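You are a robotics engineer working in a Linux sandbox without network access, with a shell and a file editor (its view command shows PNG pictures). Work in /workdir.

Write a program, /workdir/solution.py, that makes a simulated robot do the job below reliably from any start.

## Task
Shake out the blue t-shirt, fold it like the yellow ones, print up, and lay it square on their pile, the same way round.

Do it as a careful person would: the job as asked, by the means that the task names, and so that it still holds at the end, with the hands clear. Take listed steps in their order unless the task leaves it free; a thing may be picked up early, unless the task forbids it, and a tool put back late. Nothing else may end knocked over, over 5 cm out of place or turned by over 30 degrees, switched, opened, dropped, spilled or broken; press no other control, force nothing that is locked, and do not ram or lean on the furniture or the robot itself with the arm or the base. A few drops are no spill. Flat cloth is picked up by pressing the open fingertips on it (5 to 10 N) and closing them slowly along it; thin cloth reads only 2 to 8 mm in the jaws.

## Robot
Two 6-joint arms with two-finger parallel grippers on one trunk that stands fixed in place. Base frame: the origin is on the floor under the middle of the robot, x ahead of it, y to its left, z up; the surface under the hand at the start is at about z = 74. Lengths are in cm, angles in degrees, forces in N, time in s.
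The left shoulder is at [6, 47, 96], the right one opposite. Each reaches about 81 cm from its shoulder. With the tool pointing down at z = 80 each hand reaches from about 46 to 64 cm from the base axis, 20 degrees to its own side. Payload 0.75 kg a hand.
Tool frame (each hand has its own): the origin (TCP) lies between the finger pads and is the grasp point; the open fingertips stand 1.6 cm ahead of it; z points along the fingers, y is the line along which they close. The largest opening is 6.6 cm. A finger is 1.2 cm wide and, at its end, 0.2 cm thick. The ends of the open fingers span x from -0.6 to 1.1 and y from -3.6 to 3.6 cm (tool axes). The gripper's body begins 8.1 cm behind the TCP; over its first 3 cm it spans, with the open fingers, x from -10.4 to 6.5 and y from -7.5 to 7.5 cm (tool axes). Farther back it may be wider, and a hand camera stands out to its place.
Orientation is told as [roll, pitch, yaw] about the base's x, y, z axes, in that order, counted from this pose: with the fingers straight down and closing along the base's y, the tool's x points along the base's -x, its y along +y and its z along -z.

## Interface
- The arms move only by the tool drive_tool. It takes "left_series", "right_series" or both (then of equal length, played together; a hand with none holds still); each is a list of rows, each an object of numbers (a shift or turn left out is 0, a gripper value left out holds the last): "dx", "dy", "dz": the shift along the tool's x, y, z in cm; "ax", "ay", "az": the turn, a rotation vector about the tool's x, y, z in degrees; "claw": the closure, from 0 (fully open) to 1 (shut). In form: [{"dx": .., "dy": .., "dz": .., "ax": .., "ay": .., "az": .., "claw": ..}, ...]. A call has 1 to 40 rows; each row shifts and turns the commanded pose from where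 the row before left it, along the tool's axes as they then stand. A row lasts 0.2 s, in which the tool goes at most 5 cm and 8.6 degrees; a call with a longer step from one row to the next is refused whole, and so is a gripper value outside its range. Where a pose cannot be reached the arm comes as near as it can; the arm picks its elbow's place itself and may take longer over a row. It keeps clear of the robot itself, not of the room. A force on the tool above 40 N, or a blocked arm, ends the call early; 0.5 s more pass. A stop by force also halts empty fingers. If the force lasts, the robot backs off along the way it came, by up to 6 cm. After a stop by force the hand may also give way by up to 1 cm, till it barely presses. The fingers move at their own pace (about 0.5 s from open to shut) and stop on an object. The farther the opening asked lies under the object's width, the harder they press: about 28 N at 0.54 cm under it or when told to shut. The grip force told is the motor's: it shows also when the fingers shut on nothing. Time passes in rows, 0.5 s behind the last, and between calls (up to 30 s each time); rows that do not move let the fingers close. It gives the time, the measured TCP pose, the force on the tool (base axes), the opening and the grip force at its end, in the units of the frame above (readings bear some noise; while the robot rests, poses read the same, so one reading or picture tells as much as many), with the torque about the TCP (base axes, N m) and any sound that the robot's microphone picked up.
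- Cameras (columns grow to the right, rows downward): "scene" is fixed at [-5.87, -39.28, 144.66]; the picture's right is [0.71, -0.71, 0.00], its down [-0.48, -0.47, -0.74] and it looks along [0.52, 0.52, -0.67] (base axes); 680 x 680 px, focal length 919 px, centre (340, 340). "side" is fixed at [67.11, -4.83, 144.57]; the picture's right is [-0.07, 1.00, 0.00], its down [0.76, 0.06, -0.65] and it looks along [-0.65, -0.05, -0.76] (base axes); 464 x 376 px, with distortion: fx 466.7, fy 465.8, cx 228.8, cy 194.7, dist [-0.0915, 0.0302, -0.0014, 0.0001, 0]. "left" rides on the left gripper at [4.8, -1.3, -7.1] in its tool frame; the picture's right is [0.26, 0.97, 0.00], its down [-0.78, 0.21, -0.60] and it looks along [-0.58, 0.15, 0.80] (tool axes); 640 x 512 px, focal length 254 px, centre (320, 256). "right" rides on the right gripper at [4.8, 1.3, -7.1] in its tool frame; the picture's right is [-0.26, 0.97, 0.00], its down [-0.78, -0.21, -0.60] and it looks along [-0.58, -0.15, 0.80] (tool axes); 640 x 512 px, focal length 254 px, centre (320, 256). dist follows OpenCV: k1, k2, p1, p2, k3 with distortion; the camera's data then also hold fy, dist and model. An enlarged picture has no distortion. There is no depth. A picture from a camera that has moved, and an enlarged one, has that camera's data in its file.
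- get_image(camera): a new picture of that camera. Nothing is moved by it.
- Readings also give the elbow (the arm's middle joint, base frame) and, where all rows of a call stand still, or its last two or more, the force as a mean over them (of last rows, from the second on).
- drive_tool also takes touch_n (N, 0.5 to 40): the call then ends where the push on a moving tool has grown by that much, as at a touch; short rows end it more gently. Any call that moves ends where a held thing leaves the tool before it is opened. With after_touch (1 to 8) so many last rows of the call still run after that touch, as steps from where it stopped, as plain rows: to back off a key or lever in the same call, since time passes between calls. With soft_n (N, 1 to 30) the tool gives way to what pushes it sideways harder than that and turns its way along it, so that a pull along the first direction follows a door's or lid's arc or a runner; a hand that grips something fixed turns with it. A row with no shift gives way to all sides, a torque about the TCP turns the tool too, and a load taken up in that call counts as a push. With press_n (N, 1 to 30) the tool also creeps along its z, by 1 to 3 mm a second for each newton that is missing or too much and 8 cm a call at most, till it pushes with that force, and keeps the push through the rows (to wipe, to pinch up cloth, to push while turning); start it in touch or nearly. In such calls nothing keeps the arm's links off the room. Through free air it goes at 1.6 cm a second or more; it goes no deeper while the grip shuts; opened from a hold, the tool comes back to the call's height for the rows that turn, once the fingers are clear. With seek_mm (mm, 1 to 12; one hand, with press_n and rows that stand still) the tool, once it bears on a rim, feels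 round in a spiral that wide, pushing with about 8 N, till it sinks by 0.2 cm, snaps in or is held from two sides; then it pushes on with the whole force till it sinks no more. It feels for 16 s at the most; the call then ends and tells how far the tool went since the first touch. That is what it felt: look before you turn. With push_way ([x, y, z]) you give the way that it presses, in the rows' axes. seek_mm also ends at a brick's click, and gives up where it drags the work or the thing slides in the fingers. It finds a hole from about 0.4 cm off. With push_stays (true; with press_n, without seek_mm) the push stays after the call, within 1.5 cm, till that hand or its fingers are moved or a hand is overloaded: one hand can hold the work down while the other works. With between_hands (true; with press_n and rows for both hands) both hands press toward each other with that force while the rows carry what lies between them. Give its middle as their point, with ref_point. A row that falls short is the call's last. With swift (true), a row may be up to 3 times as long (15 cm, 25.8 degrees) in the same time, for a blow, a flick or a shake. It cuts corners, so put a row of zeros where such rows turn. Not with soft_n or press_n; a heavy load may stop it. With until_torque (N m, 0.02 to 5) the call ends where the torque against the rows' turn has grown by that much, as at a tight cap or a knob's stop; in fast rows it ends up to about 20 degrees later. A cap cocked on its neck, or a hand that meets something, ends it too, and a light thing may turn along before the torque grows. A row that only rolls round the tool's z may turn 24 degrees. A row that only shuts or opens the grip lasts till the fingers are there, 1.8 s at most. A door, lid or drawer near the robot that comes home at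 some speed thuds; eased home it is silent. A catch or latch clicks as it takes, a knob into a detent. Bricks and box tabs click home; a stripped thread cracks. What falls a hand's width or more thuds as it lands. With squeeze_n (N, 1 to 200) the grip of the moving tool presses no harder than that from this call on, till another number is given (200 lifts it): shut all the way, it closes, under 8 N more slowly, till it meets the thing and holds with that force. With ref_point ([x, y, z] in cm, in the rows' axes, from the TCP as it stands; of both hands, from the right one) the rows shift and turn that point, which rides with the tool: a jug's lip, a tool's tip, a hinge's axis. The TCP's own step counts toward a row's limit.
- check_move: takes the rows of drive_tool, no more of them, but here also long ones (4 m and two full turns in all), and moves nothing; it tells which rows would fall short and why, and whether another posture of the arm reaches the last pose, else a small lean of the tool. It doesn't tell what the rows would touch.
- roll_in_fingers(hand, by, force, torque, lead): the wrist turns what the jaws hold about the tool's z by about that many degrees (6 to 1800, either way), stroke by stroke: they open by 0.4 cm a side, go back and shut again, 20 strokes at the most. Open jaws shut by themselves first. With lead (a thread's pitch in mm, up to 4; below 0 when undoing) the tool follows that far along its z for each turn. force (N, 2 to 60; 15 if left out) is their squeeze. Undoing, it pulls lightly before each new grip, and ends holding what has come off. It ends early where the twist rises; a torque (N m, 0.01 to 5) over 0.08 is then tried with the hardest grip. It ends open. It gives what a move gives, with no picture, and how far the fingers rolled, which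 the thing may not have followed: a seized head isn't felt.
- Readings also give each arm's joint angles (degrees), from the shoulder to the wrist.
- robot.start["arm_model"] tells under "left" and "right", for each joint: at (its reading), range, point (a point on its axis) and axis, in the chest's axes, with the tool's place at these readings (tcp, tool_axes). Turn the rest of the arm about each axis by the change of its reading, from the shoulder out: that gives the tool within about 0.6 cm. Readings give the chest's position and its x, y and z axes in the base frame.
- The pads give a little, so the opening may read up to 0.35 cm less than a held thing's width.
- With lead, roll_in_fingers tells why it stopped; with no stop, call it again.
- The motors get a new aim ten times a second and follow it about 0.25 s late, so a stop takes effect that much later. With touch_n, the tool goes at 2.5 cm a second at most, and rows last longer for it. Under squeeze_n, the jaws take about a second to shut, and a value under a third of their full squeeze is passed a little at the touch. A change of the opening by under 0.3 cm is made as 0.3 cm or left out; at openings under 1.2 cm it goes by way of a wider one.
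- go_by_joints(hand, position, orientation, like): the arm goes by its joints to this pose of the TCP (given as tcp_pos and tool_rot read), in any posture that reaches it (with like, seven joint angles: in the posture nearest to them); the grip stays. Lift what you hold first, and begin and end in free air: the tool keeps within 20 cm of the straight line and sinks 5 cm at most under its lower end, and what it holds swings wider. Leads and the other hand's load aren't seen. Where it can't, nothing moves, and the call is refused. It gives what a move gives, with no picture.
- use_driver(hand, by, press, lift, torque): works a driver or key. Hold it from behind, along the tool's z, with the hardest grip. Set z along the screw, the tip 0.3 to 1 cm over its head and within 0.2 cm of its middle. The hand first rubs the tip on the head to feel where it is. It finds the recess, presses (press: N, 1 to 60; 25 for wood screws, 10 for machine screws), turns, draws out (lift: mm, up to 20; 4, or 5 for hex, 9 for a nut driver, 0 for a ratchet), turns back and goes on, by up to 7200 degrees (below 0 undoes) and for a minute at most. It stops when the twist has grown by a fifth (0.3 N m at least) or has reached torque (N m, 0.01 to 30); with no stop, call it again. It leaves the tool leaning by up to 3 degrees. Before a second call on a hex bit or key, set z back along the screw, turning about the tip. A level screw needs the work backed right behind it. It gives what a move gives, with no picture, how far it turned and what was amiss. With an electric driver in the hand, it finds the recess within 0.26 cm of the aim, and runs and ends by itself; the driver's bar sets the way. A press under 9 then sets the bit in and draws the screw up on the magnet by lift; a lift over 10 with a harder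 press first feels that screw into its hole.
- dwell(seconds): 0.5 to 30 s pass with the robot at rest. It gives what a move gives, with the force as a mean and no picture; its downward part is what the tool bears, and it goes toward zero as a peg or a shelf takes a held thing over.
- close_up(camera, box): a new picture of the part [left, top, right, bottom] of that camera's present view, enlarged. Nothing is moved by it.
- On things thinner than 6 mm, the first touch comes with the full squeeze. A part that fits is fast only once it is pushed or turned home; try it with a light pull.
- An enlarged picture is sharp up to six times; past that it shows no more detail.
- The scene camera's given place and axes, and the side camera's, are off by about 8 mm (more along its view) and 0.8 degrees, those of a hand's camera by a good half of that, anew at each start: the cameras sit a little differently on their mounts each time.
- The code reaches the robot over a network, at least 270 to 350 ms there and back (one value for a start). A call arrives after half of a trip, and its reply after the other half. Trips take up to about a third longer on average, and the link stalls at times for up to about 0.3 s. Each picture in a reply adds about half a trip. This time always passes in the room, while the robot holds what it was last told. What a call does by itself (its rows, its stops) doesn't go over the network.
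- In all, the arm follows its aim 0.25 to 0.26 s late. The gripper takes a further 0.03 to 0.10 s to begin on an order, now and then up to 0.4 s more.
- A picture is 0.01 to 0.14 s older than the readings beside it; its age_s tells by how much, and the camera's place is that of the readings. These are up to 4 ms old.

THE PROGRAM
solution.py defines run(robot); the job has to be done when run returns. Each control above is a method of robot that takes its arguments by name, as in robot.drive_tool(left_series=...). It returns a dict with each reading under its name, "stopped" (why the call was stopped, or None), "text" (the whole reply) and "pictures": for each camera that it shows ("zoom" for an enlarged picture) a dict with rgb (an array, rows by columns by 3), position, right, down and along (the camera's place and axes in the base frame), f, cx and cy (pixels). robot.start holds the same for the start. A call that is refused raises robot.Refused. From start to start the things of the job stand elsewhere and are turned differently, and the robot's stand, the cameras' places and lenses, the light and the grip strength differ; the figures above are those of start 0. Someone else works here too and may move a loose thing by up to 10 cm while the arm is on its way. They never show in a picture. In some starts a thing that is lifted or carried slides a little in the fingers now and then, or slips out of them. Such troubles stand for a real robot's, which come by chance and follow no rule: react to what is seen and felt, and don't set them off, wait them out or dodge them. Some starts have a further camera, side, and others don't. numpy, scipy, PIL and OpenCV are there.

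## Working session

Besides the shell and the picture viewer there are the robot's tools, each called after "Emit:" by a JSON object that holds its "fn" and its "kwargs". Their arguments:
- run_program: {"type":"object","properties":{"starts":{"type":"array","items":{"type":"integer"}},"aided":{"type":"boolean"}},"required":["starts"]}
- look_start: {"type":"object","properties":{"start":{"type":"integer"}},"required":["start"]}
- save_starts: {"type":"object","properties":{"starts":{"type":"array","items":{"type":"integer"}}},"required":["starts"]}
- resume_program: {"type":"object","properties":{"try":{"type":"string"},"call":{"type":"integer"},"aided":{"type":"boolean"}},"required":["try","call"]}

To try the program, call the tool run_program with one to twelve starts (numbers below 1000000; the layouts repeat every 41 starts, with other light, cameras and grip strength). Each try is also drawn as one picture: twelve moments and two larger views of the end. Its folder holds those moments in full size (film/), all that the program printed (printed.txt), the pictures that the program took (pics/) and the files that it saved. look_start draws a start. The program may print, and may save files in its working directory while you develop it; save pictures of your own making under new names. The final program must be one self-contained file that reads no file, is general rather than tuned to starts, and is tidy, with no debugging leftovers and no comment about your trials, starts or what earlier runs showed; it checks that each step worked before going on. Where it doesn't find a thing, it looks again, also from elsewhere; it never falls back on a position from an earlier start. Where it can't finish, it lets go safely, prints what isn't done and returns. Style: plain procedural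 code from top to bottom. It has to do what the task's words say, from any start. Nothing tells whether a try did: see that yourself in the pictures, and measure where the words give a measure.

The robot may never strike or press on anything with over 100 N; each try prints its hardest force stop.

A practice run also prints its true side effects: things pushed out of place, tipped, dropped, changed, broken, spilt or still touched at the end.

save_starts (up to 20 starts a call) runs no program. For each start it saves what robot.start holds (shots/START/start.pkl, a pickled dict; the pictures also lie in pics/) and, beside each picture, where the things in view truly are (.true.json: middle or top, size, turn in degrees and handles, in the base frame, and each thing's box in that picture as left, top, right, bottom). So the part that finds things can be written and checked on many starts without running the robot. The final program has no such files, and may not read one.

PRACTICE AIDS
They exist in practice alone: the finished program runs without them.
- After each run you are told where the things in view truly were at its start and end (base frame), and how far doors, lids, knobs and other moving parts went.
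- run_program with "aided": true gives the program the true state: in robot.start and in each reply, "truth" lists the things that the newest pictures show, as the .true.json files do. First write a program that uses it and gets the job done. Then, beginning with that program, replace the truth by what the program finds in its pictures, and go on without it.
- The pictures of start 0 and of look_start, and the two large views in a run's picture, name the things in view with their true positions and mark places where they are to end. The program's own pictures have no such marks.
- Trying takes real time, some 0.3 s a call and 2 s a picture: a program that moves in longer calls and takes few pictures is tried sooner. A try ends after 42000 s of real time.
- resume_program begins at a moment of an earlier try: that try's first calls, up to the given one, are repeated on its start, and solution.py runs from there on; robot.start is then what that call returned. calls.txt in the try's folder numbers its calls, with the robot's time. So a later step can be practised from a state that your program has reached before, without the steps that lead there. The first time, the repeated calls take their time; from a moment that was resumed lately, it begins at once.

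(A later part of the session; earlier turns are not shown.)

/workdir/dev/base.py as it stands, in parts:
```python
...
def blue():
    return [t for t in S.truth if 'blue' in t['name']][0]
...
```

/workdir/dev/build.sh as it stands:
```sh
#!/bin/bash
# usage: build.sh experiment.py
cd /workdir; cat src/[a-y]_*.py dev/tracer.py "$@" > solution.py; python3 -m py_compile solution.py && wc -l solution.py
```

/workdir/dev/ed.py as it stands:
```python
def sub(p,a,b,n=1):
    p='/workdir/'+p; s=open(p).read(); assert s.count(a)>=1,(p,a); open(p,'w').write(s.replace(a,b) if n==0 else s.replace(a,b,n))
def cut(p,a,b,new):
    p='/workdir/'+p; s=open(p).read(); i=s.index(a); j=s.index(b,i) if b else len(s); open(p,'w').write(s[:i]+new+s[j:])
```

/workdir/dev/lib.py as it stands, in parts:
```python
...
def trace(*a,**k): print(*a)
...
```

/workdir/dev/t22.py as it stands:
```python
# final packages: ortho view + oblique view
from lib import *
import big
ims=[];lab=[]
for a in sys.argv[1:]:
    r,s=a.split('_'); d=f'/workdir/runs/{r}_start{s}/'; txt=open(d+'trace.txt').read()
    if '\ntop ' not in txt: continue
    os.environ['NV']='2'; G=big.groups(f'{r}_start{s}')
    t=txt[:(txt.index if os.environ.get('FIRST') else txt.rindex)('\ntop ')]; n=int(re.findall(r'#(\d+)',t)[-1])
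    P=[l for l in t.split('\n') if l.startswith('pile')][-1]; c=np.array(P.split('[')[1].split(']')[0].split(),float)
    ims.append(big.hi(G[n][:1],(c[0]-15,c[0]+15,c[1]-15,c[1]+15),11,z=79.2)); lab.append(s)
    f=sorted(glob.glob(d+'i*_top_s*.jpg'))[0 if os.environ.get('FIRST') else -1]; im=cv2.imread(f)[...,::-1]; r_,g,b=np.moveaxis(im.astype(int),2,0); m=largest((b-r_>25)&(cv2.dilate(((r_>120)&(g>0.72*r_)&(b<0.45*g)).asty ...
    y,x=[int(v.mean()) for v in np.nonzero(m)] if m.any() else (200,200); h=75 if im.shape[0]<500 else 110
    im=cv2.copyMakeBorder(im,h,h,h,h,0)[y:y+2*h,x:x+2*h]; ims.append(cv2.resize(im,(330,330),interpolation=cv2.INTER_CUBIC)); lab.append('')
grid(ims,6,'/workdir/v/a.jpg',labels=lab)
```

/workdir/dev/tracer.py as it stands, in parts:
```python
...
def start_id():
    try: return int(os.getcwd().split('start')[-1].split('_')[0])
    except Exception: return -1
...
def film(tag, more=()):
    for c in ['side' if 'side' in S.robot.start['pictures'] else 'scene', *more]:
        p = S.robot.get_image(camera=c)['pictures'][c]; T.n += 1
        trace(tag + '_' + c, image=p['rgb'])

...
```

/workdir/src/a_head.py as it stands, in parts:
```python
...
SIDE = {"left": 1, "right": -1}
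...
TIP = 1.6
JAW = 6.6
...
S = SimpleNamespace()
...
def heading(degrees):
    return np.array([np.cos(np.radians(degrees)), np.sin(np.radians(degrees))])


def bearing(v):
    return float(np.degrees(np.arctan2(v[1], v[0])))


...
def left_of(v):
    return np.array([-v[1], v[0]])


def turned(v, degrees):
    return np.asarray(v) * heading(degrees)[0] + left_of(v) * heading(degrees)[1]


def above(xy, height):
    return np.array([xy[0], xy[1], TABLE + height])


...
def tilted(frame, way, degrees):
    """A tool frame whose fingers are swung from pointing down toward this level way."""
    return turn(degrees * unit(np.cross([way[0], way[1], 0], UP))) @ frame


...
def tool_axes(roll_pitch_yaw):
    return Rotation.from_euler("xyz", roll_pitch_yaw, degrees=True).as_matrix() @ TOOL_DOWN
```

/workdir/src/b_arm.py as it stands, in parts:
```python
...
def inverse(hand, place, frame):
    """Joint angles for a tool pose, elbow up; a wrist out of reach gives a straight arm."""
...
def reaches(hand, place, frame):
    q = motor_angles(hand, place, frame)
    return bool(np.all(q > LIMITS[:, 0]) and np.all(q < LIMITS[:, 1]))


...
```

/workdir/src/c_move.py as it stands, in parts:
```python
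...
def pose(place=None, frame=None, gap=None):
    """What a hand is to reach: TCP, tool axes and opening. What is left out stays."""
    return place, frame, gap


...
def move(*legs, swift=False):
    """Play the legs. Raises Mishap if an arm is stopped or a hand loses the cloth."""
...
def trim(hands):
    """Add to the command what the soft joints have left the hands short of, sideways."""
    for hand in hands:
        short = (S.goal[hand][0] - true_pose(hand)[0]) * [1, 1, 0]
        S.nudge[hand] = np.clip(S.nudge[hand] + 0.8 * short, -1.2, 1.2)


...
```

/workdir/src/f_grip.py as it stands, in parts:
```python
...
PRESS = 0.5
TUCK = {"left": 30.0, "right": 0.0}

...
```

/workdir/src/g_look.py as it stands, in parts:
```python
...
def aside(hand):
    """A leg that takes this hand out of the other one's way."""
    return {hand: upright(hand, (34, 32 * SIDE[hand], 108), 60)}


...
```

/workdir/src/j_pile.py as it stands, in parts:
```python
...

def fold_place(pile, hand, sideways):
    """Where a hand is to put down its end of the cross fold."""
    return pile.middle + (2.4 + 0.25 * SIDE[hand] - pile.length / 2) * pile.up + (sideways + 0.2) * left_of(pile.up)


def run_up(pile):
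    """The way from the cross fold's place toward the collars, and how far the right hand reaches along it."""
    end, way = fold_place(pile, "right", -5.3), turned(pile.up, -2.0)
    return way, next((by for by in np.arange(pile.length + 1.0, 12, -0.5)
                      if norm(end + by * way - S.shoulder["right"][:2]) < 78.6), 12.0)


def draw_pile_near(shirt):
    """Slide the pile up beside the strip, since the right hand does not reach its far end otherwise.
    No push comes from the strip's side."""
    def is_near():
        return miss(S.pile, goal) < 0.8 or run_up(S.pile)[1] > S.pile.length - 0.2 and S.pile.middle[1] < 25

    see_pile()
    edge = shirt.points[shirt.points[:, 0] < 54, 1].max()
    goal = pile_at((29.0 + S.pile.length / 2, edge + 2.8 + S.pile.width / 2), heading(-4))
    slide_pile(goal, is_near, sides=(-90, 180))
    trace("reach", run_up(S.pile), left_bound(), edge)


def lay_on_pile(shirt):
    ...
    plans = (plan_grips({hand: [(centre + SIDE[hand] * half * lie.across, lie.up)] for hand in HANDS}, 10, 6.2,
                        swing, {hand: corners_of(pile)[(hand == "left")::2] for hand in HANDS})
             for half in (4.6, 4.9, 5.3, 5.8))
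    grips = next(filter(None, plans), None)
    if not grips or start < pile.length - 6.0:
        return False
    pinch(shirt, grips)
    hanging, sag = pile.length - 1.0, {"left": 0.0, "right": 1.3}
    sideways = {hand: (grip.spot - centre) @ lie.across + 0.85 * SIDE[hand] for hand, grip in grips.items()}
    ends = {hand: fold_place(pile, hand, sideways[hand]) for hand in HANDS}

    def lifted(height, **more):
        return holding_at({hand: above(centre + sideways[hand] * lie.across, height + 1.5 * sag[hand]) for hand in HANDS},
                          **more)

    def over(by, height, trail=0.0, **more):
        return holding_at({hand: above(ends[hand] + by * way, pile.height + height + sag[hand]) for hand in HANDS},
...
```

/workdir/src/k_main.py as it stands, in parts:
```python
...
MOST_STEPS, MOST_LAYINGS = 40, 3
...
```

```bash
cd /workdir; PYTHONPATH=/workdir/dev python3 - <<'E'
from ed import *
sub('src/f_grip.py','TUCK = {"left": 30.0, "right": 0.0}','TUCK = {"left": 42.0, "right": 22.0}')
sub('src/j_pile.py','''def fold_place(pile, hand, sideways):
    """Where a hand is to put down its end of the cross fold."""
    return pile.middle + (2.4 + 0.25 * SIDE[hand] - pile.length / 2) * pile.up + (sideways + 0.2) * left_of(pile.up)
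''','''TAUT = 0.85


def fold_place(pile, hand, sideways):
    """Where a hand is to put down its end of the cross fold."""
    return pile.middle + (2.4 + 0.05 * SIDE[hand] - pile.length / 2) * pile.up + sideways * left_of(pile.up)
''')
sub('src/j_pile.py','turned(pile.up, -2.0)','turned(pile.up, 1.0)')
sub('src/j_pile.py','+ 0.85 * SIDE[hand] for hand, grip','+ TAUT * SIDE[hand] for hand, grip')
sub('src/j_pile.py','edge + 2.8 + S.pile.width / 2), heading(-4))','edge + 3.0 + S.pile.width / 2), heading(-6))')
E
cat > dev/e17.py <<'E'


import json
V=SimpleNamespace()
_run=run; _flaws=flaws_on_pile
def truth(tag):
    b=blue() or {}; y=[t for t in S.reading.get('truth') or [] if 'yellow' in t['name'] and t['foot_top_z'][1]>77]
    if y: V.y=y[0]
    trace('truth',json.dumps(dict(tag=tag,blue=b,pile=getattr(V,'y',None))))
def pat(sign):
    pile=S.pile; inward=-sign*left_of(pile.up)
    for lean in (0,-6,6,-12,12,20):
        for flip in (0,180):
            frame=tilted(tool_axes([0,0,bearing(inward)+flip]),inward,lean)
            poses=[(above(pile.middle+6*pile.up-(pile.width/2+back)*inward,h)-TIP*frame[:,2],frame) for back,h in ((5.5,20),(5.5,9),(5.2,V.h),(2.5,V.h),(V.back,V.h),(V.back,V.h),(4,V.h),(5,20))]
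            if all(reaches('left',*p) for p in poses[1:-1]) and abs(inverse('left',*poses[2])[5])<140:
                trace('pat',lean,flip); legs=[{'left':pose(*p,JAW)} for p in poses]
                move(legs[0]|aside('right'),legs[1]); trim(['left']); move(*[l|{'step':1.0} for l in legs[2:6]]); truth('in'); film('patin'); move(legs[6]|{'step':1.5},legs[7]); S.nudge['left']=np.zeros(3); return
def run(robot):
    global MOST_STEPS, MOST_LAYINGS, flaws_on_pile, TAUT
    k=STARTS.index(start_id()) if start_id() in STARTS else start_id()%12
    V.taut=TAUT=[.85,1.15][k%2]; V.h,V.back=[(2.0,0.6),(4.6,-0.6)][k//2%2]
    MOST_STEPS=9; MOST_LAYINGS=1
    def flaws_on_pile():
        f=_flaws(); trace('flaws',f); truth('laid'); pat(-1); f=_flaws(); trace('flaws',f); truth('patted'); return f
    S.robot=robot; trace('variant',vars(V))
    try: _run(robot); truth('end')
    except Exception as e:
        import traceback; trace('STOP',traceback.format_exc()); print('stop:',repr(e)[:80])
STARTS=[116,120,114,124, 126,135,137,140, 143,147,149,153]
E
bash dev/build.sh dev/e17.py; cd dev; for sh in 0.3 2.5; do SH=$sh SEQ="heap s1 flat half strip top" WHERE=1 python3 mock.py 116 120 114 124 126 135 147 2>&1 | grep -v "^The blue"; grep -hE "^(pat |lay |reach)" /tmp/mock_start1{16,20,14,24,47}/trace.txt | cut -c1-100; done
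```

```text
1431 solution.py
   116 301 ('NEAR', 'pinch', 4) ('NEAR', 'lift_and_shake', 4)
   120 259 ('NEAR', 'pinch', 4) ('NEAR', 'lift_and_shake', 4)
   114 259 ('NEAR', 'pinch', 4) ('NEAR', 'lift_and_shake', 4)
   124 321 ('NEAR', 'lift_and_shake', 4)
   126 307
   135 326 ('NEAR', 'lift_and_shake', 4)
   147 260 ('NEAR', 'pinch', 4) ('NEAR', 'lift_and_shake', 4)
reach (array([ 1.  , -0.09]), np.float64(23.2)) 9.21 7.20
lay 21.20 23.20 -5.99 [array([32.1, 25.9, 79.8]), array([30.8, 15.1, 81.1])]
pat 0 0
reach (array([ 1.  , -0.09]), np.float64(23.2)) 9.02 7.20
lay 21.20 23.20 -5.99 [array([34.8, 26.1, 79.8]), array([33.5, 14.6, 81.1])]
pat -6 0
reach (array([ 1.  , -0.09]), np.float64(23.2)) 9.09 7.20
lay 21.20 23.20 -5.99 [array([32.1, 25.8, 79.8]), array([30.8, 15. , 81.1])]
pat 0 0
reach (array([ 1.  , -0.09]), np.float64(23.2)) 9.09 7.20
lay 21.20 23.20 -5.99 [array([32.1, 26.1, 79.8]), array([30.8, 14.7, 81.1])]
pat 0 0
reach (array([ 1.  , -0.09]), np.float64(23.2)) 9.09 7.20
lay 21.20 23.20 -5.99 [array([32.1, 26.1, 79.8]), array([30.8, 14.7, 81.1])]
pat 0 0
   116 302 ('NEAR', 'pinch', 4) ('NEAR', 'lift_and_shake', 4)
   120 290 ('NEAR', 'pinch', 4) ('NEAR', 'lift_and_shake', 4)
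   114 258 ('NEAR', 'pinch', 4) ('NEAR', 'lift_and_shake', 4)
   124 341 ('NEAR', 'lift_and_shake', 4)
   126 309
   135 309 ('NEAR', 'lift_and_shake', 4)
   147 259 ('NEAR', 'pinch', 4) ('NEAR', 'lift_and_shake', 4)
reach (array([ 1.  , -0.09]), np.float64(23.2)) 11.22 9.20
lay 21.20 23.20 -5.99 [array([32.1, 27.9, 79.8]), array([30.8, 17.1, 81.1])]
pat 0 0
reach (array([ 1.  , -0.09]), np.float64(23.2)) 11.09 9.20
lay 21.20 23.20 -5.99 [array([32.1, 28.1, 79.8]), array([30.8, 16.7, 81.1])]
pat 0 0
reach (array([ 1.  , -0.09]), np.float64(23.2)) 11.09 9.20
lay 21.20 23.20 -5.99 [array([32.1, 27.8, 79.8]), array([30.8, 17. , 81.1])]
pat 0 0
reach (array([ 1.  , -0.09]), np.float64(23.2)) 11.09 9.20
lay 21.20 23.20 -5.99 [array([32.1, 28.1, 79.8]), array([30.8, 16.7, 81.1])]
pat 0 0
reach (array([ 1.  , -0.09]), np.float64(23.2)) 11.09 9.20
lay 21.20 23.20 -5.99 [array([32.1, 28.1, 79.8]), array([30.8, 16.7, 81.1])]
pat 0 0
```

Emit:
{"fn": "run_program", "kwargs": {"starts": [116,120,114,124,126,135,137,140,143,147,149,153], "aided": true}}

```text
start 116: the program ran to its end; ended at 360 s after 165 calls; force stops 0; side effects: none; picture: runs/020_start116/film.png
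truly, at the start (base frame, cm): blue t-shirt middle [41.7, -1.9, 77.2], its own corners (two of the hem, then the upper outer ends) [[33.9, -1.1, 74.1], [41.1, -1.5, 74.1], [45.0, -12.5, 74.1], [37.6, 6.5, 74.1]], the middle of its top edge [49.7, -5.5, 74.5], 20% lying open; folded yellow t-shirt middle [45.4, 36.3, 77.1], turned -64.0 degrees; folded yellow t-shirt middle [46.7, 35.8, 75.0], turned -67.0 degrees; checked napkin middle [40.2, -43.4, 76.5], its own corners [[38.0, -43.2, 75.2], [38.1, -31.9, 74.4], [40.0, -54.7, 77.2], [36.7, -49.5, 74.0]], 19% lying open
truly, at the end (base frame, cm): blue t-shirt middle [44.7, 36.3, 79.9], its own corners (two of the hem, then the upper outer ends) [[48.6, 41.7, 78.3], [52.0, 37.0, 78.7], [46.7, 38.0, 79.3], [45.7, 39.0, 79.8]], the middle of its top edge [54.5, 40.2, 78.8], 27% lying open; folded yellow t-shirt middle [45.3, 36.8, 77.1], turned -61.0 degrees; folded yellow t-shirt middle [45.7, 36.5, 75.0], turned -62.0 degrees; checked napkin middle [40.2, -43.4, 76.5], its own corners [[38.0, -43.2, 75.2], [38.1, -31.9, 74.4], [40.0, -54.7, 77.2], [36.7, -49.5, 74.0]], 19% lying open
The blue shirt lies folded on the pile.

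start 120: the program ran to its end; ended at 372 s after 167 calls; force stops 0; side effects: none; picture: runs/020_start120/film.png
truly, at the start (base frame, cm): blue t-shirt middle [38.4, -1.1, 77.2], its own corners (two of the hem, then the upper outer ends) [[30.5, -0.6, 74.1], [37.8, -0.7, 74.1], [42.1, -11.5, 74.1], [33.9, 7.2, 74.1]], the middle of its top edge [46.4, -4.4, 74.5], 21% lying open; folded yellow t-shirt middle [45.4, 28.5, 77.1], turned -87.0 degrees; folded yellow t-shirt middle [46.5, 27.9, 75.0], turned -90.0 degrees
truly, at the end (base frame, cm): blue t-shirt middle [43.8, 28.4, 79.6], its own corners (two of the hem, then the upper outer ends) [[50.2, 32.5, 79.5], [54.4, 22.7, 78.9], [48.4, 28.8, 80.5], [48.5, 30.3, 79.3]], the middle of its top edge [54.7, 27.7, 78.3], 28% lying open; folded yellow t-shirt middle [43.9, 28.6, 77.1], turned -88.0 degrees; folded yellow t-shirt middle [45.4, 28.7, 75.0], turned -90.0 degrees; checked napkin middle [40.2, -43.4, 76.5], its own corners [[38.0, -43.2, 75.2], [38.1, -31.9, 74.4], [40.0, -54.7, 77.2], [36.7, -49.5, 74.0]], 19% lying open
The blue shirt lies folded on the pile.

start 114: the program ran to its end; ended at 309 s after 142 calls; force stops 0; side effects: none; picture: runs/020_start114/film.png
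truly, at the start (base frame, cm): blue t-shirt middle [33.1, -8.9, 77.2], its own corners (two of the hem, then the upper outer ends) [[25.5, -11.1, 74.1], [32.4, -8.7, 74.1], [40.1, -17.5, 74.1], [26.1, -2.6, 74.1]], the middle of its top edge [41.8, -9.3, 74.5], 20% lying open; folded yellow t-shirt middle [40.2, 30.8, 77.1], turned -80.0 degrees; folded yellow t-shirt middle [41.6, 30.9, 75.0], turned -82.0 degrees; checked napkin middle [35.2, -48.4, 76.5], its own corners [[33.0, -48.2, 75.2], [33.1, -36.9, 74.4], [35.0, -59.7, 77.2], [31.7, -54.5, 74.0]], 19% lying open
truly, at the end (base frame, cm): blue t-shirt middle [39.4, 31.0, 79.9], its own corners (two of the hem, then the upper outer ends) [[44.6, 31.7, 78.9], [46.6, 29.7, 78.9], [44.6, 33.3, 80.3], [43.9, 33.9, 81.6]], the middle of its top edge [48.9, 34.3, 79.3], 25% lying open; folded yellow t-shirt middle [40.0, 31.3, 77.1], turned -78.0 degrees; folded yellow t-shirt middle [41.8, 31.7, 75.0], turned -79.0 degrees; checked napkin middle [35.2, -48.4, 76.5], its own corners [[33.0, -48.2, 75.2], [33.1, -36.9, 74.4], [35.0, -59.7, 77.2], [31.7, -54.5, 74.0]], 19% lying open
The blue shirt lies folded on the pile.

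start 124: the program ran to its end; ended at 357 s after 167 calls; force stops 0; side effects: none; picture: runs/020_start124/film.png
truly, at the start (base frame, cm): blue t-shirt middle [41.2, -16.0, 77.2], its own corners (two of the hem, then the upper outer ends) [[33.4, -17.7, 74.1], [40.4, -15.8, 74.1], [47.5, -25.0, 74.1], [34.6, -9.3, 74.1]], the middle of its top edge [49.8, -17.0, 74.5], 20% lying open; folded yellow t-shirt middle [46.2, 25.4, 77.1], turned -99.0 degrees; folded yellow t-shirt middle [47.0, 23.9, 75.0], turned -102.0 degrees; checked napkin middle [40.2, -53.4, 76.5], its own corners [[38.0, -53.2, 75.2], [38.1, -41.9, 74.4], [40.0, -64.7, 77.2], [36.7, -59.5, 74.0]], 19% lying open
truly, at the end (base frame, cm): blue t-shirt middle [43.6, 25.4, 79.6], its own corners (two of the hem, then the upper outer ends) [[50.9, 25.2, 79.7], [51.6, 15.9, 79.0], [49.1, 25.8, 81.3], [49.1, 25.4, 79.7]], the middle of its top edge [53.8, 23.4, 79.2], 27% lying open; folded yellow t-shirt middle [44.2, 25.2, 77.1], turned -100.0 degrees; folded yellow t-shirt middle [45.6, 24.0, 75.0], turned -102.0 degrees; checked napkin middle [40.2, -53.4, 76.5], its own corners [[38.0, -53.2, 75.2], [38.1, -41.9, 74.4], [40.0, -64.7, 77.2], [36.7, -59.5, 74.0]], 19% lying open
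Not done: the blue shirt is folded, but it is creased

start 126: the program ran to its end; ended at 358 s after 159 calls; force stops 0; side effects: none; picture: runs/020_start126/film.png
truly, at the start (base frame, cm): blue t-shirt middle [38.5, -18.1, 77.2], its own corners (two of the hem, then the upper outer ends) [[30.7, -19.5, 74.1], [37.8, -17.9, 74.1], [44.6, -27.3, 74.1], [32.1, -11.2, 74.1]], the middle of its top edge [47.1, -19.4, 74.5], 20% lying open; checked napkin middle [40.2, -53.4, 76.5], its own corners [[38.0, -53.2, 75.2], [38.1, -41.9, 74.4], [40.0, -64.7, 77.2], [36.7, -59.5, 74.0]], 19% lying open; folded yellow t-shirt middle [45.2, 22.2, 77.1], turned -69.0 degrees; folded yellow t-shirt middle [46.5, 22.0, 75.0], turned -72.0 degrees
truly, at the end (base frame, cm): blue t-shirt middle [44.7, 21.3, 79.9], its own corners (two of the hem, then the upper outer ends) [[50.9, 24.6, 80.0], [53.2, 23.2, 79.1], [51.3, 23.6, 79.9], [48.4, 25.7, 79.9]], the middle of its top edge [53.7, 26.0, 80.3], 24% lying open; folded yellow t-shirt middle [45.2, 21.9, 77.1], turned -64.0 degrees; folded yellow t-shirt middle [46.4, 21.8, 75.0], turned -63.0 degrees; checked napkin middle [40.2, -53.4, 76.5], its own corners [[38.0, -53.2, 75.2], [38.1, -41.9, 74.4], [40.0, -64.7, 77.2], [36.7, -59.5, 74.0]], 19% lying open
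Not done: the blue shirt is folded, but it is creased

start 135: the program ran to its end; ended at 375 s after 173 calls; force stops 0; side effects: none; picture: runs/020_start135/film.png
truly, at the start (base frame, cm): blue t-shirt middle [36.9, -14.1, 77.2], its own corners (two of the hem, then the upper outer ends) [[29.8, -17.7, 74.1], [36.1, -14.1, 74.1], [45.3, -21.2, 74.1], [28.8, -9.2, 74.1]], the middle of its top edge [45.5, -12.9, 74.5], 20% lying open; folded yellow t-shirt middle [46.0, 22.5, 77.1], turned -100.0 degrees; checked napkin middle [40.2, -48.4, 76.5], its own corners [[38.0, -48.2, 75.2], [38.1, -36.9, 74.4], [40.0, -59.7, 77.2], [36.7, -54.5, 74.0]], 19% lying open; folded yellow t-shirt middle [46.8, 21.1, 75.0], turned -102.0 degrees
truly, at the end (base frame, cm): blue t-shirt middle [42.8, 22.5, 79.5], its own corners (two of the hem, then the upper outer ends) [[50.0, 24.5, 79.1], [49.0, 17.5, 79.0], [49.8, 22.6, 78.2], [47.4, 25.9, 79.9]], the middle of its top edge [54.7, 20.7, 80.0], 28% lying open; folded yellow t-shirt middle [43.2, 22.4, 77.1], turned -99.0 degrees; folded yellow t-shirt middle [44.5, 21.4, 75.0], turned -100.0 degrees; checked napkin middle [40.2, -48.4, 76.5], its own corners [[38.0, -48.2, 75.2], [38.1, -36.9, 74.4], [40.0, -59.7, 77.2], [36.7, -54.5, 74.0]], 19% lying open
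The blue shirt lies folded on the pile.

start 137: the program ran to its end; ended at 354 s after 165 calls; force stops 0; side effects: guest pile was pushed out of place; picture: runs/020_start137/film.png
truly, at the start (base frame, cm): blue t-shirt middle [39.0, -0.8, 77.2], its own corners (two of the hem, then the upper outer ends) [[31.6, 2.0, 74.1], [38.6, -0.2, 74.1], [39.6, -11.8, 74.1], [37.1, 8.5, 74.1]], the middle of its top edge [45.8, -6.2, 74.5], 21% lying open; checked napkin middle [40.2, -43.4, 76.5], its own corners [[38.0, -43.2, 75.2], [38.1, -31.9, 74.4], [40.0, -54.7, 77.2], [36.7, -49.5, 74.0]], 19% lying open; folded yellow t-shirt middle [45.9, 33.5, 77.1], turned -66.0 degrees
truly, at the end (base frame, cm): blue t-shirt middle [49.1, 27.7, 79.9], its own corners (two of the hem, then the upper outer ends) [[52.8, 32.4, 78.7], [57.0, 29.2, 78.7], [52.5, 29.9, 79.6], [50.9, 32.7, 80.7]], the middle of its top edge [60.0, 32.2, 80.2], 26% lying open; folded yellow t-shirt middle [49.5, 27.3, 77.1], turned -68.0 degrees; folded yellow t-shirt middle [50.0, 27.0, 75.0], turned -68.0 degrees; checked napkin middle [40.2, -43.4, 76.5], its own corners [[38.0, -43.2, 75.2], [38.1, -31.9, 74.4], [40.0, -54.7, 77.2], [36.7, -49.5, 74.0]], 19% lying open
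The blue shirt lies folded on the pile.
Not done: the pile is not back in its place

start 140: the program ran to its end; ended at 405 s after 175 calls; force stops 0; side effects: none; picture: runs/020_start140/film.png
truly, at the start (base frame, cm): blue t-shirt middle [37.8, -1.2, 77.2], its own corners (two of the hem, then the upper outer ends) [[30.2, -3.5, 74.1], [37.0, -1.0, 74.1], [44.9, -9.6, 74.1], [30.6, 4.9, 74.1]], the middle of its top edge [46.4, -1.4, 74.5], 21% lying open; checked napkin middle [40.2, -43.4, 76.5], its own corners [[38.0, -43.2, 75.2], [38.1, -31.9, 74.4], [40.0, -54.7, 77.2], [36.7, -49.5, 74.0]], 19% lying open; folded yellow t-shirt middle [45.7, 29.7, 77.1], turned -75.0 degrees; folded yellow t-shirt middle [47.0, 29.9, 75.0], turned -78.0 degrees
truly, at the end (base frame, cm): blue t-shirt middle [45.2, 30.2, 79.6], its own corners (two of the hem, then the upper outer ends) [[52.1, 34.4, 79.8], [55.9, 26.3, 78.9], [49.9, 31.8, 79.0], [48.4, 34.7, 79.2]], the middle of its top edge [55.4, 34.0, 79.1], 26% lying open; folded yellow t-shirt middle [46.3, 29.7, 77.1], turned -70.0 degrees; folded yellow t-shirt middle [46.6, 30.1, 75.0], turned -72.0 degrees; checked napkin middle [40.2, -43.4, 76.5], its own corners [[38.0, -43.2, 75.2], [38.1, -31.9, 74.4], [40.0, -54.7, 77.2], [36.7, -49.5, 74.0]], 19% lying open
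Not done: the blue shirt is folded, but its edges are off the pile's

start 143: the program ran to its end; ended at 389 s after 177 calls; force stops 0; side effects: none; picture: runs/020_start143/film.png
truly, at the start (base frame, cm): blue t-shirt middle [40.1, -2.7, 77.2], its own corners (two of the hem, then the upper outer ends) [[32.2, -3.5, 74.1], [39.4, -2.3, 74.1], [45.5, -12.3, 74.1], [34.2, 4.8, 74.1]], the middle of its top edge [48.5, -4.5, 74.5], 20% lying open; folded yellow t-shirt middle [46.0, 35.1, 77.1], turned -70.0 degrees; folded yellow t-shirt middle [47.3, 35.0, 75.0], turned -72.0 degrees
truly, at the end (base frame, cm): blue t-shirt middle [45.7, 35.1, 79.6], its own corners (two of the hem, then the upper outer ends) [[49.1, 40.0, 79.5], [55.5, 34.8, 78.9], [50.3, 35.4, 79.8], [47.6, 38.9, 80.0]], the middle of its top edge [55.7, 38.7, 79.0], 28% lying open; folded yellow t-shirt middle [46.6, 35.6, 77.1], turned -69.0 degrees; folded yellow t-shirt middle [46.8, 35.8, 75.0], turned -71.0 degrees; checked napkin middle [40.2, -43.4, 76.5], its own corners [[38.0, -43.2, 75.2], [38.1, -31.9, 74.4], [40.0, -54.7, 77.2], [36.7, -49.5, 74.0]], 19% lying open
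The blue shirt lies folded on the pile.

start 147: the program ran to its end; ended at 296 s after 141 calls; force stops 0; side effects: none; picture: runs/020_start147/film.png
truly, at the start (base frame, cm): blue t-shirt middle [31.4, -12.4, 77.2], its own corners (two of the hem, then the upper outer ends) [[23.5, -11.6, 74.1], [30.8, -12.0, 74.1], [34.8, -22.9, 74.1], [27.2, -4.0, 74.1]], the middle of its top edge [39.4, -16.0, 74.5], 20% lying open; folded yellow t-shirt middle [41.1, 32.7, 77.1], turned -93.0 degrees; folded yellow t-shirt middle [42.1, 31.6, 75.0], turned -95.0 degrees; checked napkin middle [35.2, -48.4, 76.5], its own corners [[33.0, -48.2, 75.2], [33.1, -36.9, 74.4], [35.0, -59.7, 77.2], [31.7, -54.5, 74.0]], 19% lying open
truly, at the end (base frame, cm): blue t-shirt middle [40.2, 33.6, 79.7], its own corners (two of the hem, then the upper outer ends) [[46.6, 37.1, 79.5], [46.7, 29.6, 78.8], [46.2, 34.7, 78.3], [44.0, 38.4, 79.8]], the middle of its top edge [51.8, 32.7, 78.3], 28% lying open; folded yellow t-shirt middle [40.9, 33.8, 77.1], turned -91.0 degrees; folded yellow t-shirt middle [42.2, 33.3, 75.0], turned -91.0 degrees; checked napkin middle [35.2, -48.4, 76.5], its own corners [[33.0, -48.2, 75.2], [33.1, -36.9, 74.4], [35.0, -59.7, 77.2], [31.7, -54.5, 74.0]], 19% lying open
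The blue shirt lies folded on the pile.

start 149: the program ran to its end; ended at 335 s after 155 calls; force stops 0; side effects: none; picture: runs/020_start149/film.png
truly, at the start (base frame, cm): blue t-shirt middle [35.5, -16.1, 77.2], its own corners (two of the hem, then the upper outer ends) [[27.9, -18.6, 74.1], [34.7, -15.9, 74.1], [42.8, -24.4, 74.1], [28.2, -10.1, 74.1]], the middle of its top edge [44.1, -16.2, 74.5], 20% lying open; folded yellow t-shirt middle [40.9, 17.0, 77.1], turned -87.0 degrees; folded yellow t-shirt middle [42.1, 16.3, 75.0], turned -90.0 degrees; checked napkin middle [35.2, -53.4, 76.5], its own corners [[33.0, -53.2, 75.2], [33.1, -41.9, 74.4], [35.0, -64.7, 77.2], [31.7, -59.5, 74.0]], 19% lying open
truly, at the end (base frame, cm): blue t-shirt middle [39.8, 17.8, 79.7], its own corners (two of the hem, then the upper outer ends) [[45.0, 19.9, 79.1], [47.1, 15.6, 78.7], [45.1, 19.0, 79.1], [45.8, 22.5, 79.9]], the middle of its top edge [51.0, 19.3, 79.1], 28% lying open; folded yellow t-shirt middle [40.3, 17.1, 77.1], turned -85.0 degrees; folded yellow t-shirt middle [41.9, 17.4, 75.0], turned -87.0 degrees; checked napkin middle [35.2, -53.4, 76.5], its own corners [[33.0, -53.2, 75.2], [33.1, -41.9, 74.4], [35.0, -64.7, 77.2], [31.7, -59.5, 74.0]], 19% lying open
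Not done: the blue shirt is folded, but its edges are off the pile's

start 153: the program ran to its end; ended at 288 s after 141 calls; force stops 0; side effects: none; picture: runs/020_start153/film.png
truly, at the start (base frame, cm): blue t-shirt middle [32.5, -7.2, 77.2], its own corners (two of the hem, then the upper outer ends) [[24.9, -9.4, 74.1], [31.7, -7.0, 74.1], [39.5, -15.7, 74.1], [25.4, -1.0, 74.1]], the middle of its top edge [41.2, -7.6, 74.5], 21% lying open; checked napkin middle [35.2, -48.4, 76.5], its own corners [[33.0, -48.2, 75.2], [33.1, -36.9, 74.4], [35.0, -59.7, 77.2], [31.7, -54.5, 74.0]], 19% lying open; folded yellow t-shirt middle [40.9, 31.6, 77.1], turned -96.0 degrees; folded yellow t-shirt middle [41.8, 30.1, 75.0], turned -99.0 degrees
truly, at the end (base frame, cm): blue t-shirt middle [39.8, 32.6, 79.6], its own corners (two of the hem, then the upper outer ends) [[47.1, 33.4, 79.3], [49.3, 25.3, 78.6], [46.2, 30.8, 79.2], [45.1, 37.2, 79.9]], the middle of its top edge [50.4, 32.8, 78.3], 27% lying open; folded yellow t-shirt middle [40.5, 32.8, 77.1], turned -92.0 degrees; folded yellow t-shirt middle [42.0, 31.4, 75.0], turned -95.0 degrees; checked napkin middle [35.2, -48.4, 76.5], its own corners [[33.0, -48.2, 75.2], [33.1, -36.9, 74.4], [35.0, -59.7, 77.2], [31.7, -54.5, 74.0]], 19% lying open
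The blue shirt lies folded on the pile.
```

```bash
cd /workdir/dev; cat > t52.py <<'E'
import glob,json,sys,re,numpy as np
np.set_printoptions(precision=1,suppress=True,linewidth=200)
for d in sorted(glob.glob(f'/workdir/runs/{sys.argv[1]}_*')):
    L=open(d+'/trace.txt').read().split('\n'); print(d[-8:],[l[8:] for l in L if l.startswith('variant')][0],[l for l in L if l.startswith('lay ')][0][:22])
    for l in L:
        if l.startswith('top '): print('     ',l[:90])
        if l.startswith('truth'):
            c=json.loads(l[6:]); b,p=c['blue'],c['pile']
            if c['tag']=='in' or not p: continue
            a=np.radians(p['yaw']+90); A=np.array([[np.cos(a),np.sin(a)],[-np.sin(a),np.cos(a)]]); k=(np.array(b['corners'])[:,:2]-p['centre'][:2])@A.T
            print('   %-6s top %.1f'%(c['tag'],b['top_z']),'u',k[:,0],'v',k[:,1],'L %.1f W %.1f'%tuple(np.ptp(k,axis=0)),b['lies_open'])
E
python3 t52.py 020; FIRST=1 python3 t22.py 020_116 020_114 020_126 020_137 020_143 020_149 020_120 020_124 020_135 020_140 020_147 020_153; cp ../v/a.jpg ../v/b.jpg;  python3 t22.py 020_116 020_114 020_126 020_137 020_143 020_149 020_120 020_124 020_135 020_140 020_147 020_153
```

```text
start114 {'taut': 0.85, 'h': 4.6, 'back': -0.6} lay 21.55 23.55 -7.80 
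      top [-11.55  -9.82  11.25   9.26] -2.00 22.21 18.82 0.95 [-6.44  0.52] 0.54 4.07
   laid   top 83.3 u [-10.3 -10.6   9.8   9.3] v [ 8.5 -8.2 -8.7  7.8] L 20.3 W 17.2 0.25
      top [-12.02  -8.44  10.86  10.44] 1.00 22.26 18.75 0.95 [-6.55  0.24] 0.31 3.73
   patted top 83.3 u [-10.2 -10.6   9.7   9.4] v [ 8.6 -8.1 -8.6  7.8] L 20.3 W 17.2 0.26
   end    top 83.2 u [  9.4 -10.3 -10.5   9.8] v [ 8.   8.5 -8.2 -8.6] L 20.4 W 17.1 0.25
start116 {'taut': 0.85, 'h': 2.0, 'back': 0.6} lay 21.21 22.71 -2.78 
      top [-11.29 -10.01  10.89   9.34] -2.00 21.45 19.23 0.95 [-5.76 -0.63] 0.47 2.24
   laid   top 82.5 u [-10.1 -10.2   9.7   9.9] v [ 8.6 -8.6 -9.6  7.6] L 20.1 W 18.2 0.27
      top [-11.34  -9.44  10.86   9.71] -1.50 21.52 19.07 0.95 [-5.85 -0.71] 0.28 2.26
   patted top 82.5 u [-10.1 -10.2   9.9   9.9] v [ 8.6 -8.6 -9.2  7.7] L 20.1 W 17.8 0.27
   end    top 82.5 u [  9.9 -10.1  -9.9   9.9] v [ 7.7  8.6 -8.7 -9.3] L 20.1 W 17.9 0.27
start120 {'taut': 1.15, 'h': 2.0, 'back': 0.6} lay 21.26 22.76 -1.38 
      top [-11.09 -11.22  11.91   9.89] 1.00 22.11 21.03 0.93 [-6.13 -0.3 ] 0.82 2.91
   laid   top 82.2 u [ 10.  -10.4  -9.2  10.4] v [  8.3   7.4  -9.7 -10.4] L 20.7 W 18.7 0.29
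      top [-11.09 -10.66  12.     9.91] 1.00 22.29 20.36 0.94 [-6.24 -0.49] 0.63 3.26
   patted top 82.2 u [ 10.2 -10.2  -9.2  11.3] v [ 8.1  7.6 -9.6 -8.8] L 21.5 W 17.6 0.28
   end    top 82.2 u [ 10.2 -10.3  -9.1  10.7] v [ 8.1  7.7 -9.3 -9.5] L 21.0 W 17.6 0.28
start124 {'taut': 1.15, 'h': 4.6, 'back': -0.6} lay 21.23 23.23 -7.01 
      top [-11.27 -10.28  11.2    9.26] -2.00 22.22 18.86 0.95 [-6.3   0.57] 1.19 7.07
   laid   top 83.0 u [-10.5 -10.3   9.9   9.4] v [ 8.9 -8.2 -8.9  8.6] L 20.3 W 17.8 0.27
      top [-12.08  -8.5   10.83  10.79] 1.00 22.27 18.84 0.94 [-6.37  0.32] 0.55 7.22
   patted top 83.0 u [-10.5 -10.4   9.8   9.4] v [ 8.9 -8.1 -8.7  8.6] L 20.4 W 17.6 0.27
   end    top 83.0 u [-10.5 -10.3  10.    9.3] v [ 8.9 -8.2 -8.8  8.7] L 20.5 W 17.7 0.27
start126 {'taut': 0.85, 'h': 2.0, 'back': 0.6} lay 21.16 23.16 -9.31 
      top [-11.48  -9.35  11.58   8.61] -4.00 22.54 17.48 0.92 [-6.33  0.34] 0.40 11.56
   laid   top 84.2 u [-10.8 -10.7  10.1   9.7] v [ 7.9 -8.2 -8.2  4.9] L 20.9 W 16.1 0.24
      top [-11.54  -8.47  11.4    9.41] -3.00 22.41 17.46 0.93 [-6.41  0.27] 0.35 11.43
   patted top 84.1 u [-10.9 -10.6  10.    9.6] v [ 7.8 -8.3 -8.2  4.9] L 20.9 W 16.1 0.25
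   end    top 84.0 u [  9.7 -10.8 -10.7  10. ] v [ 4.7  7.7 -8.4 -8.4] L 20.8 W 16.2 0.24
start135 {'taut': 1.15, 'h': 2.0, 'back': 0.6} lay 21.01 22.01 -2.90 
      top [-11.6   -9.95  12.12   9.32] -1.50 23.12 19.01 0.95 [-5.55  0.3 ] 0.91 2.54
   laid   top 82.0 u [-10.5 -11.   10.4  10.6] v [ 8.1 -8.1 -9.5  8.3] L 21.6 W 17.7 0.28
      top [-11.67  -8.89  12.01  10.27] 0.50 23.21 18.84 0.95 [-5.63  0.09] 0.84 2.81
   patted top 82.0 u [-10.4 -11.   10.5  10.6] v [ 8.  -8.1 -9.3  8.3] L 21.7 W 17.6 0.28
   end    top 82.0 u [-10.6 -11.1  10.5  10.5] v [ 8.  -8.1 -9.2  8.3] L 21.6 W 17.5 0.28
start137 {'taut': 0.85, 'h': 4.6, 'back': -0.6} lay 21.21 20.71 0.42 [
      top [-11.28  -9.49  11.37   9.67] 5.50 21.55 18.50 0.94 [-5.84 -1.3 ] 0.95 3.34
   laid   top 83.1 u [ 10.  -10.5  -9.   10.9] v [ 7.4  7.2 -9.1 -6.8] L 21.4 W 16.4 0.26
      top [-11.68  -8.47  11.37  10.9 ] 6.50 21.67 18.46 0.94 [-5.88 -1.37] 1.00 3.21
   patted top 83.1 u [ 10.  -10.5  -9.   11. ] v [ 7.4  7.2 -9.1 -6.8] L 21.5 W 16.5 0.26
   end    top 83.0 u [ 10.2 -10.3  -9.1  11. ] v [ 7.3  7.5 -8.8 -6.9] L 21.3 W 16.4 0.26
start140 {'taut': 1.15, 'h': 4.6, 'back': -0.6} lay 21.12 23.12 -8.23 
      top [-11.75  -9.92  10.87  10.12] -2.00 22.21 19.43 0.93 [-6.31  0.26] 1.67 3.51
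   laid   top 82.2 u [-10.3 -10.3   9.3   8.5] v [ 9.1 -7.3 -7.2  9.4] L 19.6 W 16.7 0.26
      top [-12.63  -7.67  10.61  12.21] 2.00 22.30 19.48 0.93 [-6.36 -0.27] 1.07 3.68
   patted top 82.2 u [-10.4 -10.2   9.5   8.4] v [ 9.1 -7.2 -7.   9.7] L 19.9 W 16.9 0.26
   end    top 82.2 u [  8.5 -10.3 -10.2   9.4] v [ 9.4  9.1 -7.3 -7.2] L 19.7 W 16.7 0.26
start143 {'taut': 0.85, 'h': 2.0, 'back': 0.6} lay 21.10 23.10 -6.65 
      top [-11.46 -10.42  11.18  10.07] -1.00 22.18 20.15 0.95 [-6.23 -0.18] 0.73 2.16
   laid   top 82.2 u [-10.4 -10.7   9.6   9. ] v [ 9.4 -8.9 -9.6  8.8] L 20.3 W 19.0 0.28
      top [-11.9   -9.1   11.17  11.02] 1.50 22.17 19.98 0.95 [-6.26 -0.45] 0.68 2.27
   patted top 82.2 u [-10.4 -10.7   9.6   8.8] v [ 9.5 -8.8 -9.   9. ] L 20.3 W 18.5 0.28
   end    top 82.2 u [  9.  -10.4 -10.7  10. ] v [ 8.9  9.5 -8.7 -8.8] L 20.8 W 18.2 0.28
start147 {'taut': 1.15, 'h': 2.0, 'back': 0.6} lay 21.20 22.20 -7.58 
      top [-11.49 -10.81  11.66   9.61] -3.50 22.77 19.64 0.96 [-5.5  -0.51] 1.15 2.23
   laid   top 82.1 u [ -9.8 -10.3  10.5  10.8] v [ 9.2 -8.7 -9.9  7.3] L 21.1 W 19.1 0.28
      top [-11.53  -9.59  11.6   10.37] -2.00 22.78 19.41 0.96 [-5.56 -0.67] 0.77 2.39
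   patted top 82.1 u [ -9.7 -10.2  10.5  10.9] v [ 9.2 -8.7 -9.6  7.3] L 21.1 W 18.9 0.28
   end    top 82.1 u [ -9.8 -10.2  10.6  10.8] v [ 9.1 -8.8 -9.6  7.4] L 21.0 W 18.7 0.28
start149 {'taut': 0.85, 'h': 4.6, 'back': -0.6} lay 21.26 23.26 -4.94 
      top [-11.12  -9.19  11.74  10.98] 3.00 22.27 19.47 0.95 [-5.8  -0.36] 1.42 2.14
   laid   top 82.3 u [-10.8  -9.7  11.    8.6] v [ 8.1 -9.  -7.8 11.2] L 21.8 W 20.3 0.27
      top [-11.87  -7.98  11.63  12.73] 6.00 22.30 19.50 0.95 [-5.81 -0.54] 1.95 2.14
   patted top 82.3 u [  8.7 -10.7  -9.8  10.9] v [11.2  8.3 -8.9 -8. ] L 21.6 W 20.1 0.28
   end    top 82.3 u [  8.4 -10.8  -9.8  10.9] v [11.1  8.1 -9.1 -8. ] L 21.8 W 20.2 0.28
start153 {'taut': 1.15, 'h': 4.6, 'back': -0.6} lay 21.07 23.07 -8.05 
      top [-11.46 -10.61  11.33   9.93] 0.00 22.05 20.01 0.94 [-6.13  0.54] 1.19 2.34
   laid   top 82.3 u [-10.5  -9.8   9.9   9.4] v [ 8.  -8.7 -9.1  9.1] L 20.4 W 18.2 0.27
      top [-12.28  -8.92  11.15  11.24] 3.50 22.10 20.01 0.94 [-6.2   0.15] 1.60 2.58
   patted top 82.3 u [-10.6  -9.8   9.8   9.4] v [ 8.2 -8.6 -8.9  9.1] L 20.4 W 18.0 0.27
   end    top 82.3 u [  9.3 -10.7  -9.9   9.8] v [ 9.   8.  -8.8 -9. ] L 20.5 W 18.0 0.27
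```

```bash
cd /workdir; ls; ls src dev; wc -l src/*.py; grep -E "^(pile|push|top )" runs/020_start137/trace.txt
```

```text
__pycache__
dev
old
pics
runs
shots
solution.py
src
start0
v
dev:
ba.py
ba2.py
base.py
big.py
build.sh
e10.py
e11.py
e12.py
e13.py
e14.py
e15.py
e16.py
e17.py
e2.py
e3.py
e4.py
e5.py
e6.py
e7.py
e8.py
e9.py
ed.py
fits.pkl
lib.py
mock.py
ov.py
sheet.py
states.pkl
sum.sh
t1.py
t10.py
t11.py
t12.py
t13.py
t14.py
t15.py
t16.py
t17.py
t18.py
t19.py
t2.py
t20.py
t21.py
t22.py
t23.py
t24.py
t25.py
t26.py
t27.py
t28.py
t29.py
t3.py
t30.py
t31.py
t32.py
t33.py
t34.py
t35.py
t36.py
t37.py
t38.py
t39.py
t4.py
t40.py
t41.py
t42.py
t43.py
t44.py
t45.py
t46.py
t47.py
t48.py
t49.py
t5.py
t50.py
t51.py
t52.py
t6.py
t7.py
t8.py
t9.py
tracer.py
util.py

src:
a_head.py
b_arm.py
c_move.py
d_cal.py
e_see.py
f_grip.py
g_look.py
h_shake.py
i_fold.py
j_pile.py
k_main.py
   84 src/a_head.py
   81 src/b_arm.py
  136 src/c_move.py
   92 src/d_cal.py
  264 src/e_see.py
  142 src/f_grip.py
  178 src/g_look.py
  154 src/h_shake.py
   35 src/i_fold.py
  105 src/j_pile.py
   79 src/k_main.py
 1350 total
pile [45.88 33.13] 23.01 4.00 22.21 18.99 -31.80
pile [45.85 33.42] 23.35 22.21 18.68
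push [40.1 22.1] -6.00 to [45.29 23.13] -0.77 [ 0.14 -0.31 -0.94]
pile [44.83 22.52] 2.86 23.10 18.52
push [40.1 22.1] -6.00 to [40.1 22.1] -6.00 [ 0.  0. -1.]
pile [39.89 21.49] 0.12 22.92 18.51
top [-11.28  -9.49  11.37   9.67] 5.50 21.55 18.50 0.94 [-5.84 -1.3 ] 0.95 3.34
top [-11.68  -8.47  11.37  10.9 ] 6.50 21.67 18.46 0.94 [-5.88 -1.37] 1.00 3.21
push [45.85 33.42] 23.35 to [40.4  32.29] 23.35 [-0.    0.34 -0.94]
pile [38.57 32.87] 36.35 21.72 18.39
push [45.85 33.42] 23.35 to [40.84 30.55] 23.35 [ 0.2  -0.28 -0.94]
pile [40.24 30.57] 28.35 21.64 18.40
push [45.85 33.42] 23.35 to [43.04 23.28] 25.85 [ 0.16 -0.3  -0.94]
pile [43.32 23.42] 30.85 21.69 18.41
push [45.85 33.42] 23.35 to [48.58 28.08] 23.35 [ 0.29  0.18 -0.94]
pile [49.88 27.7 ] 27.85 21.64 18.46
```

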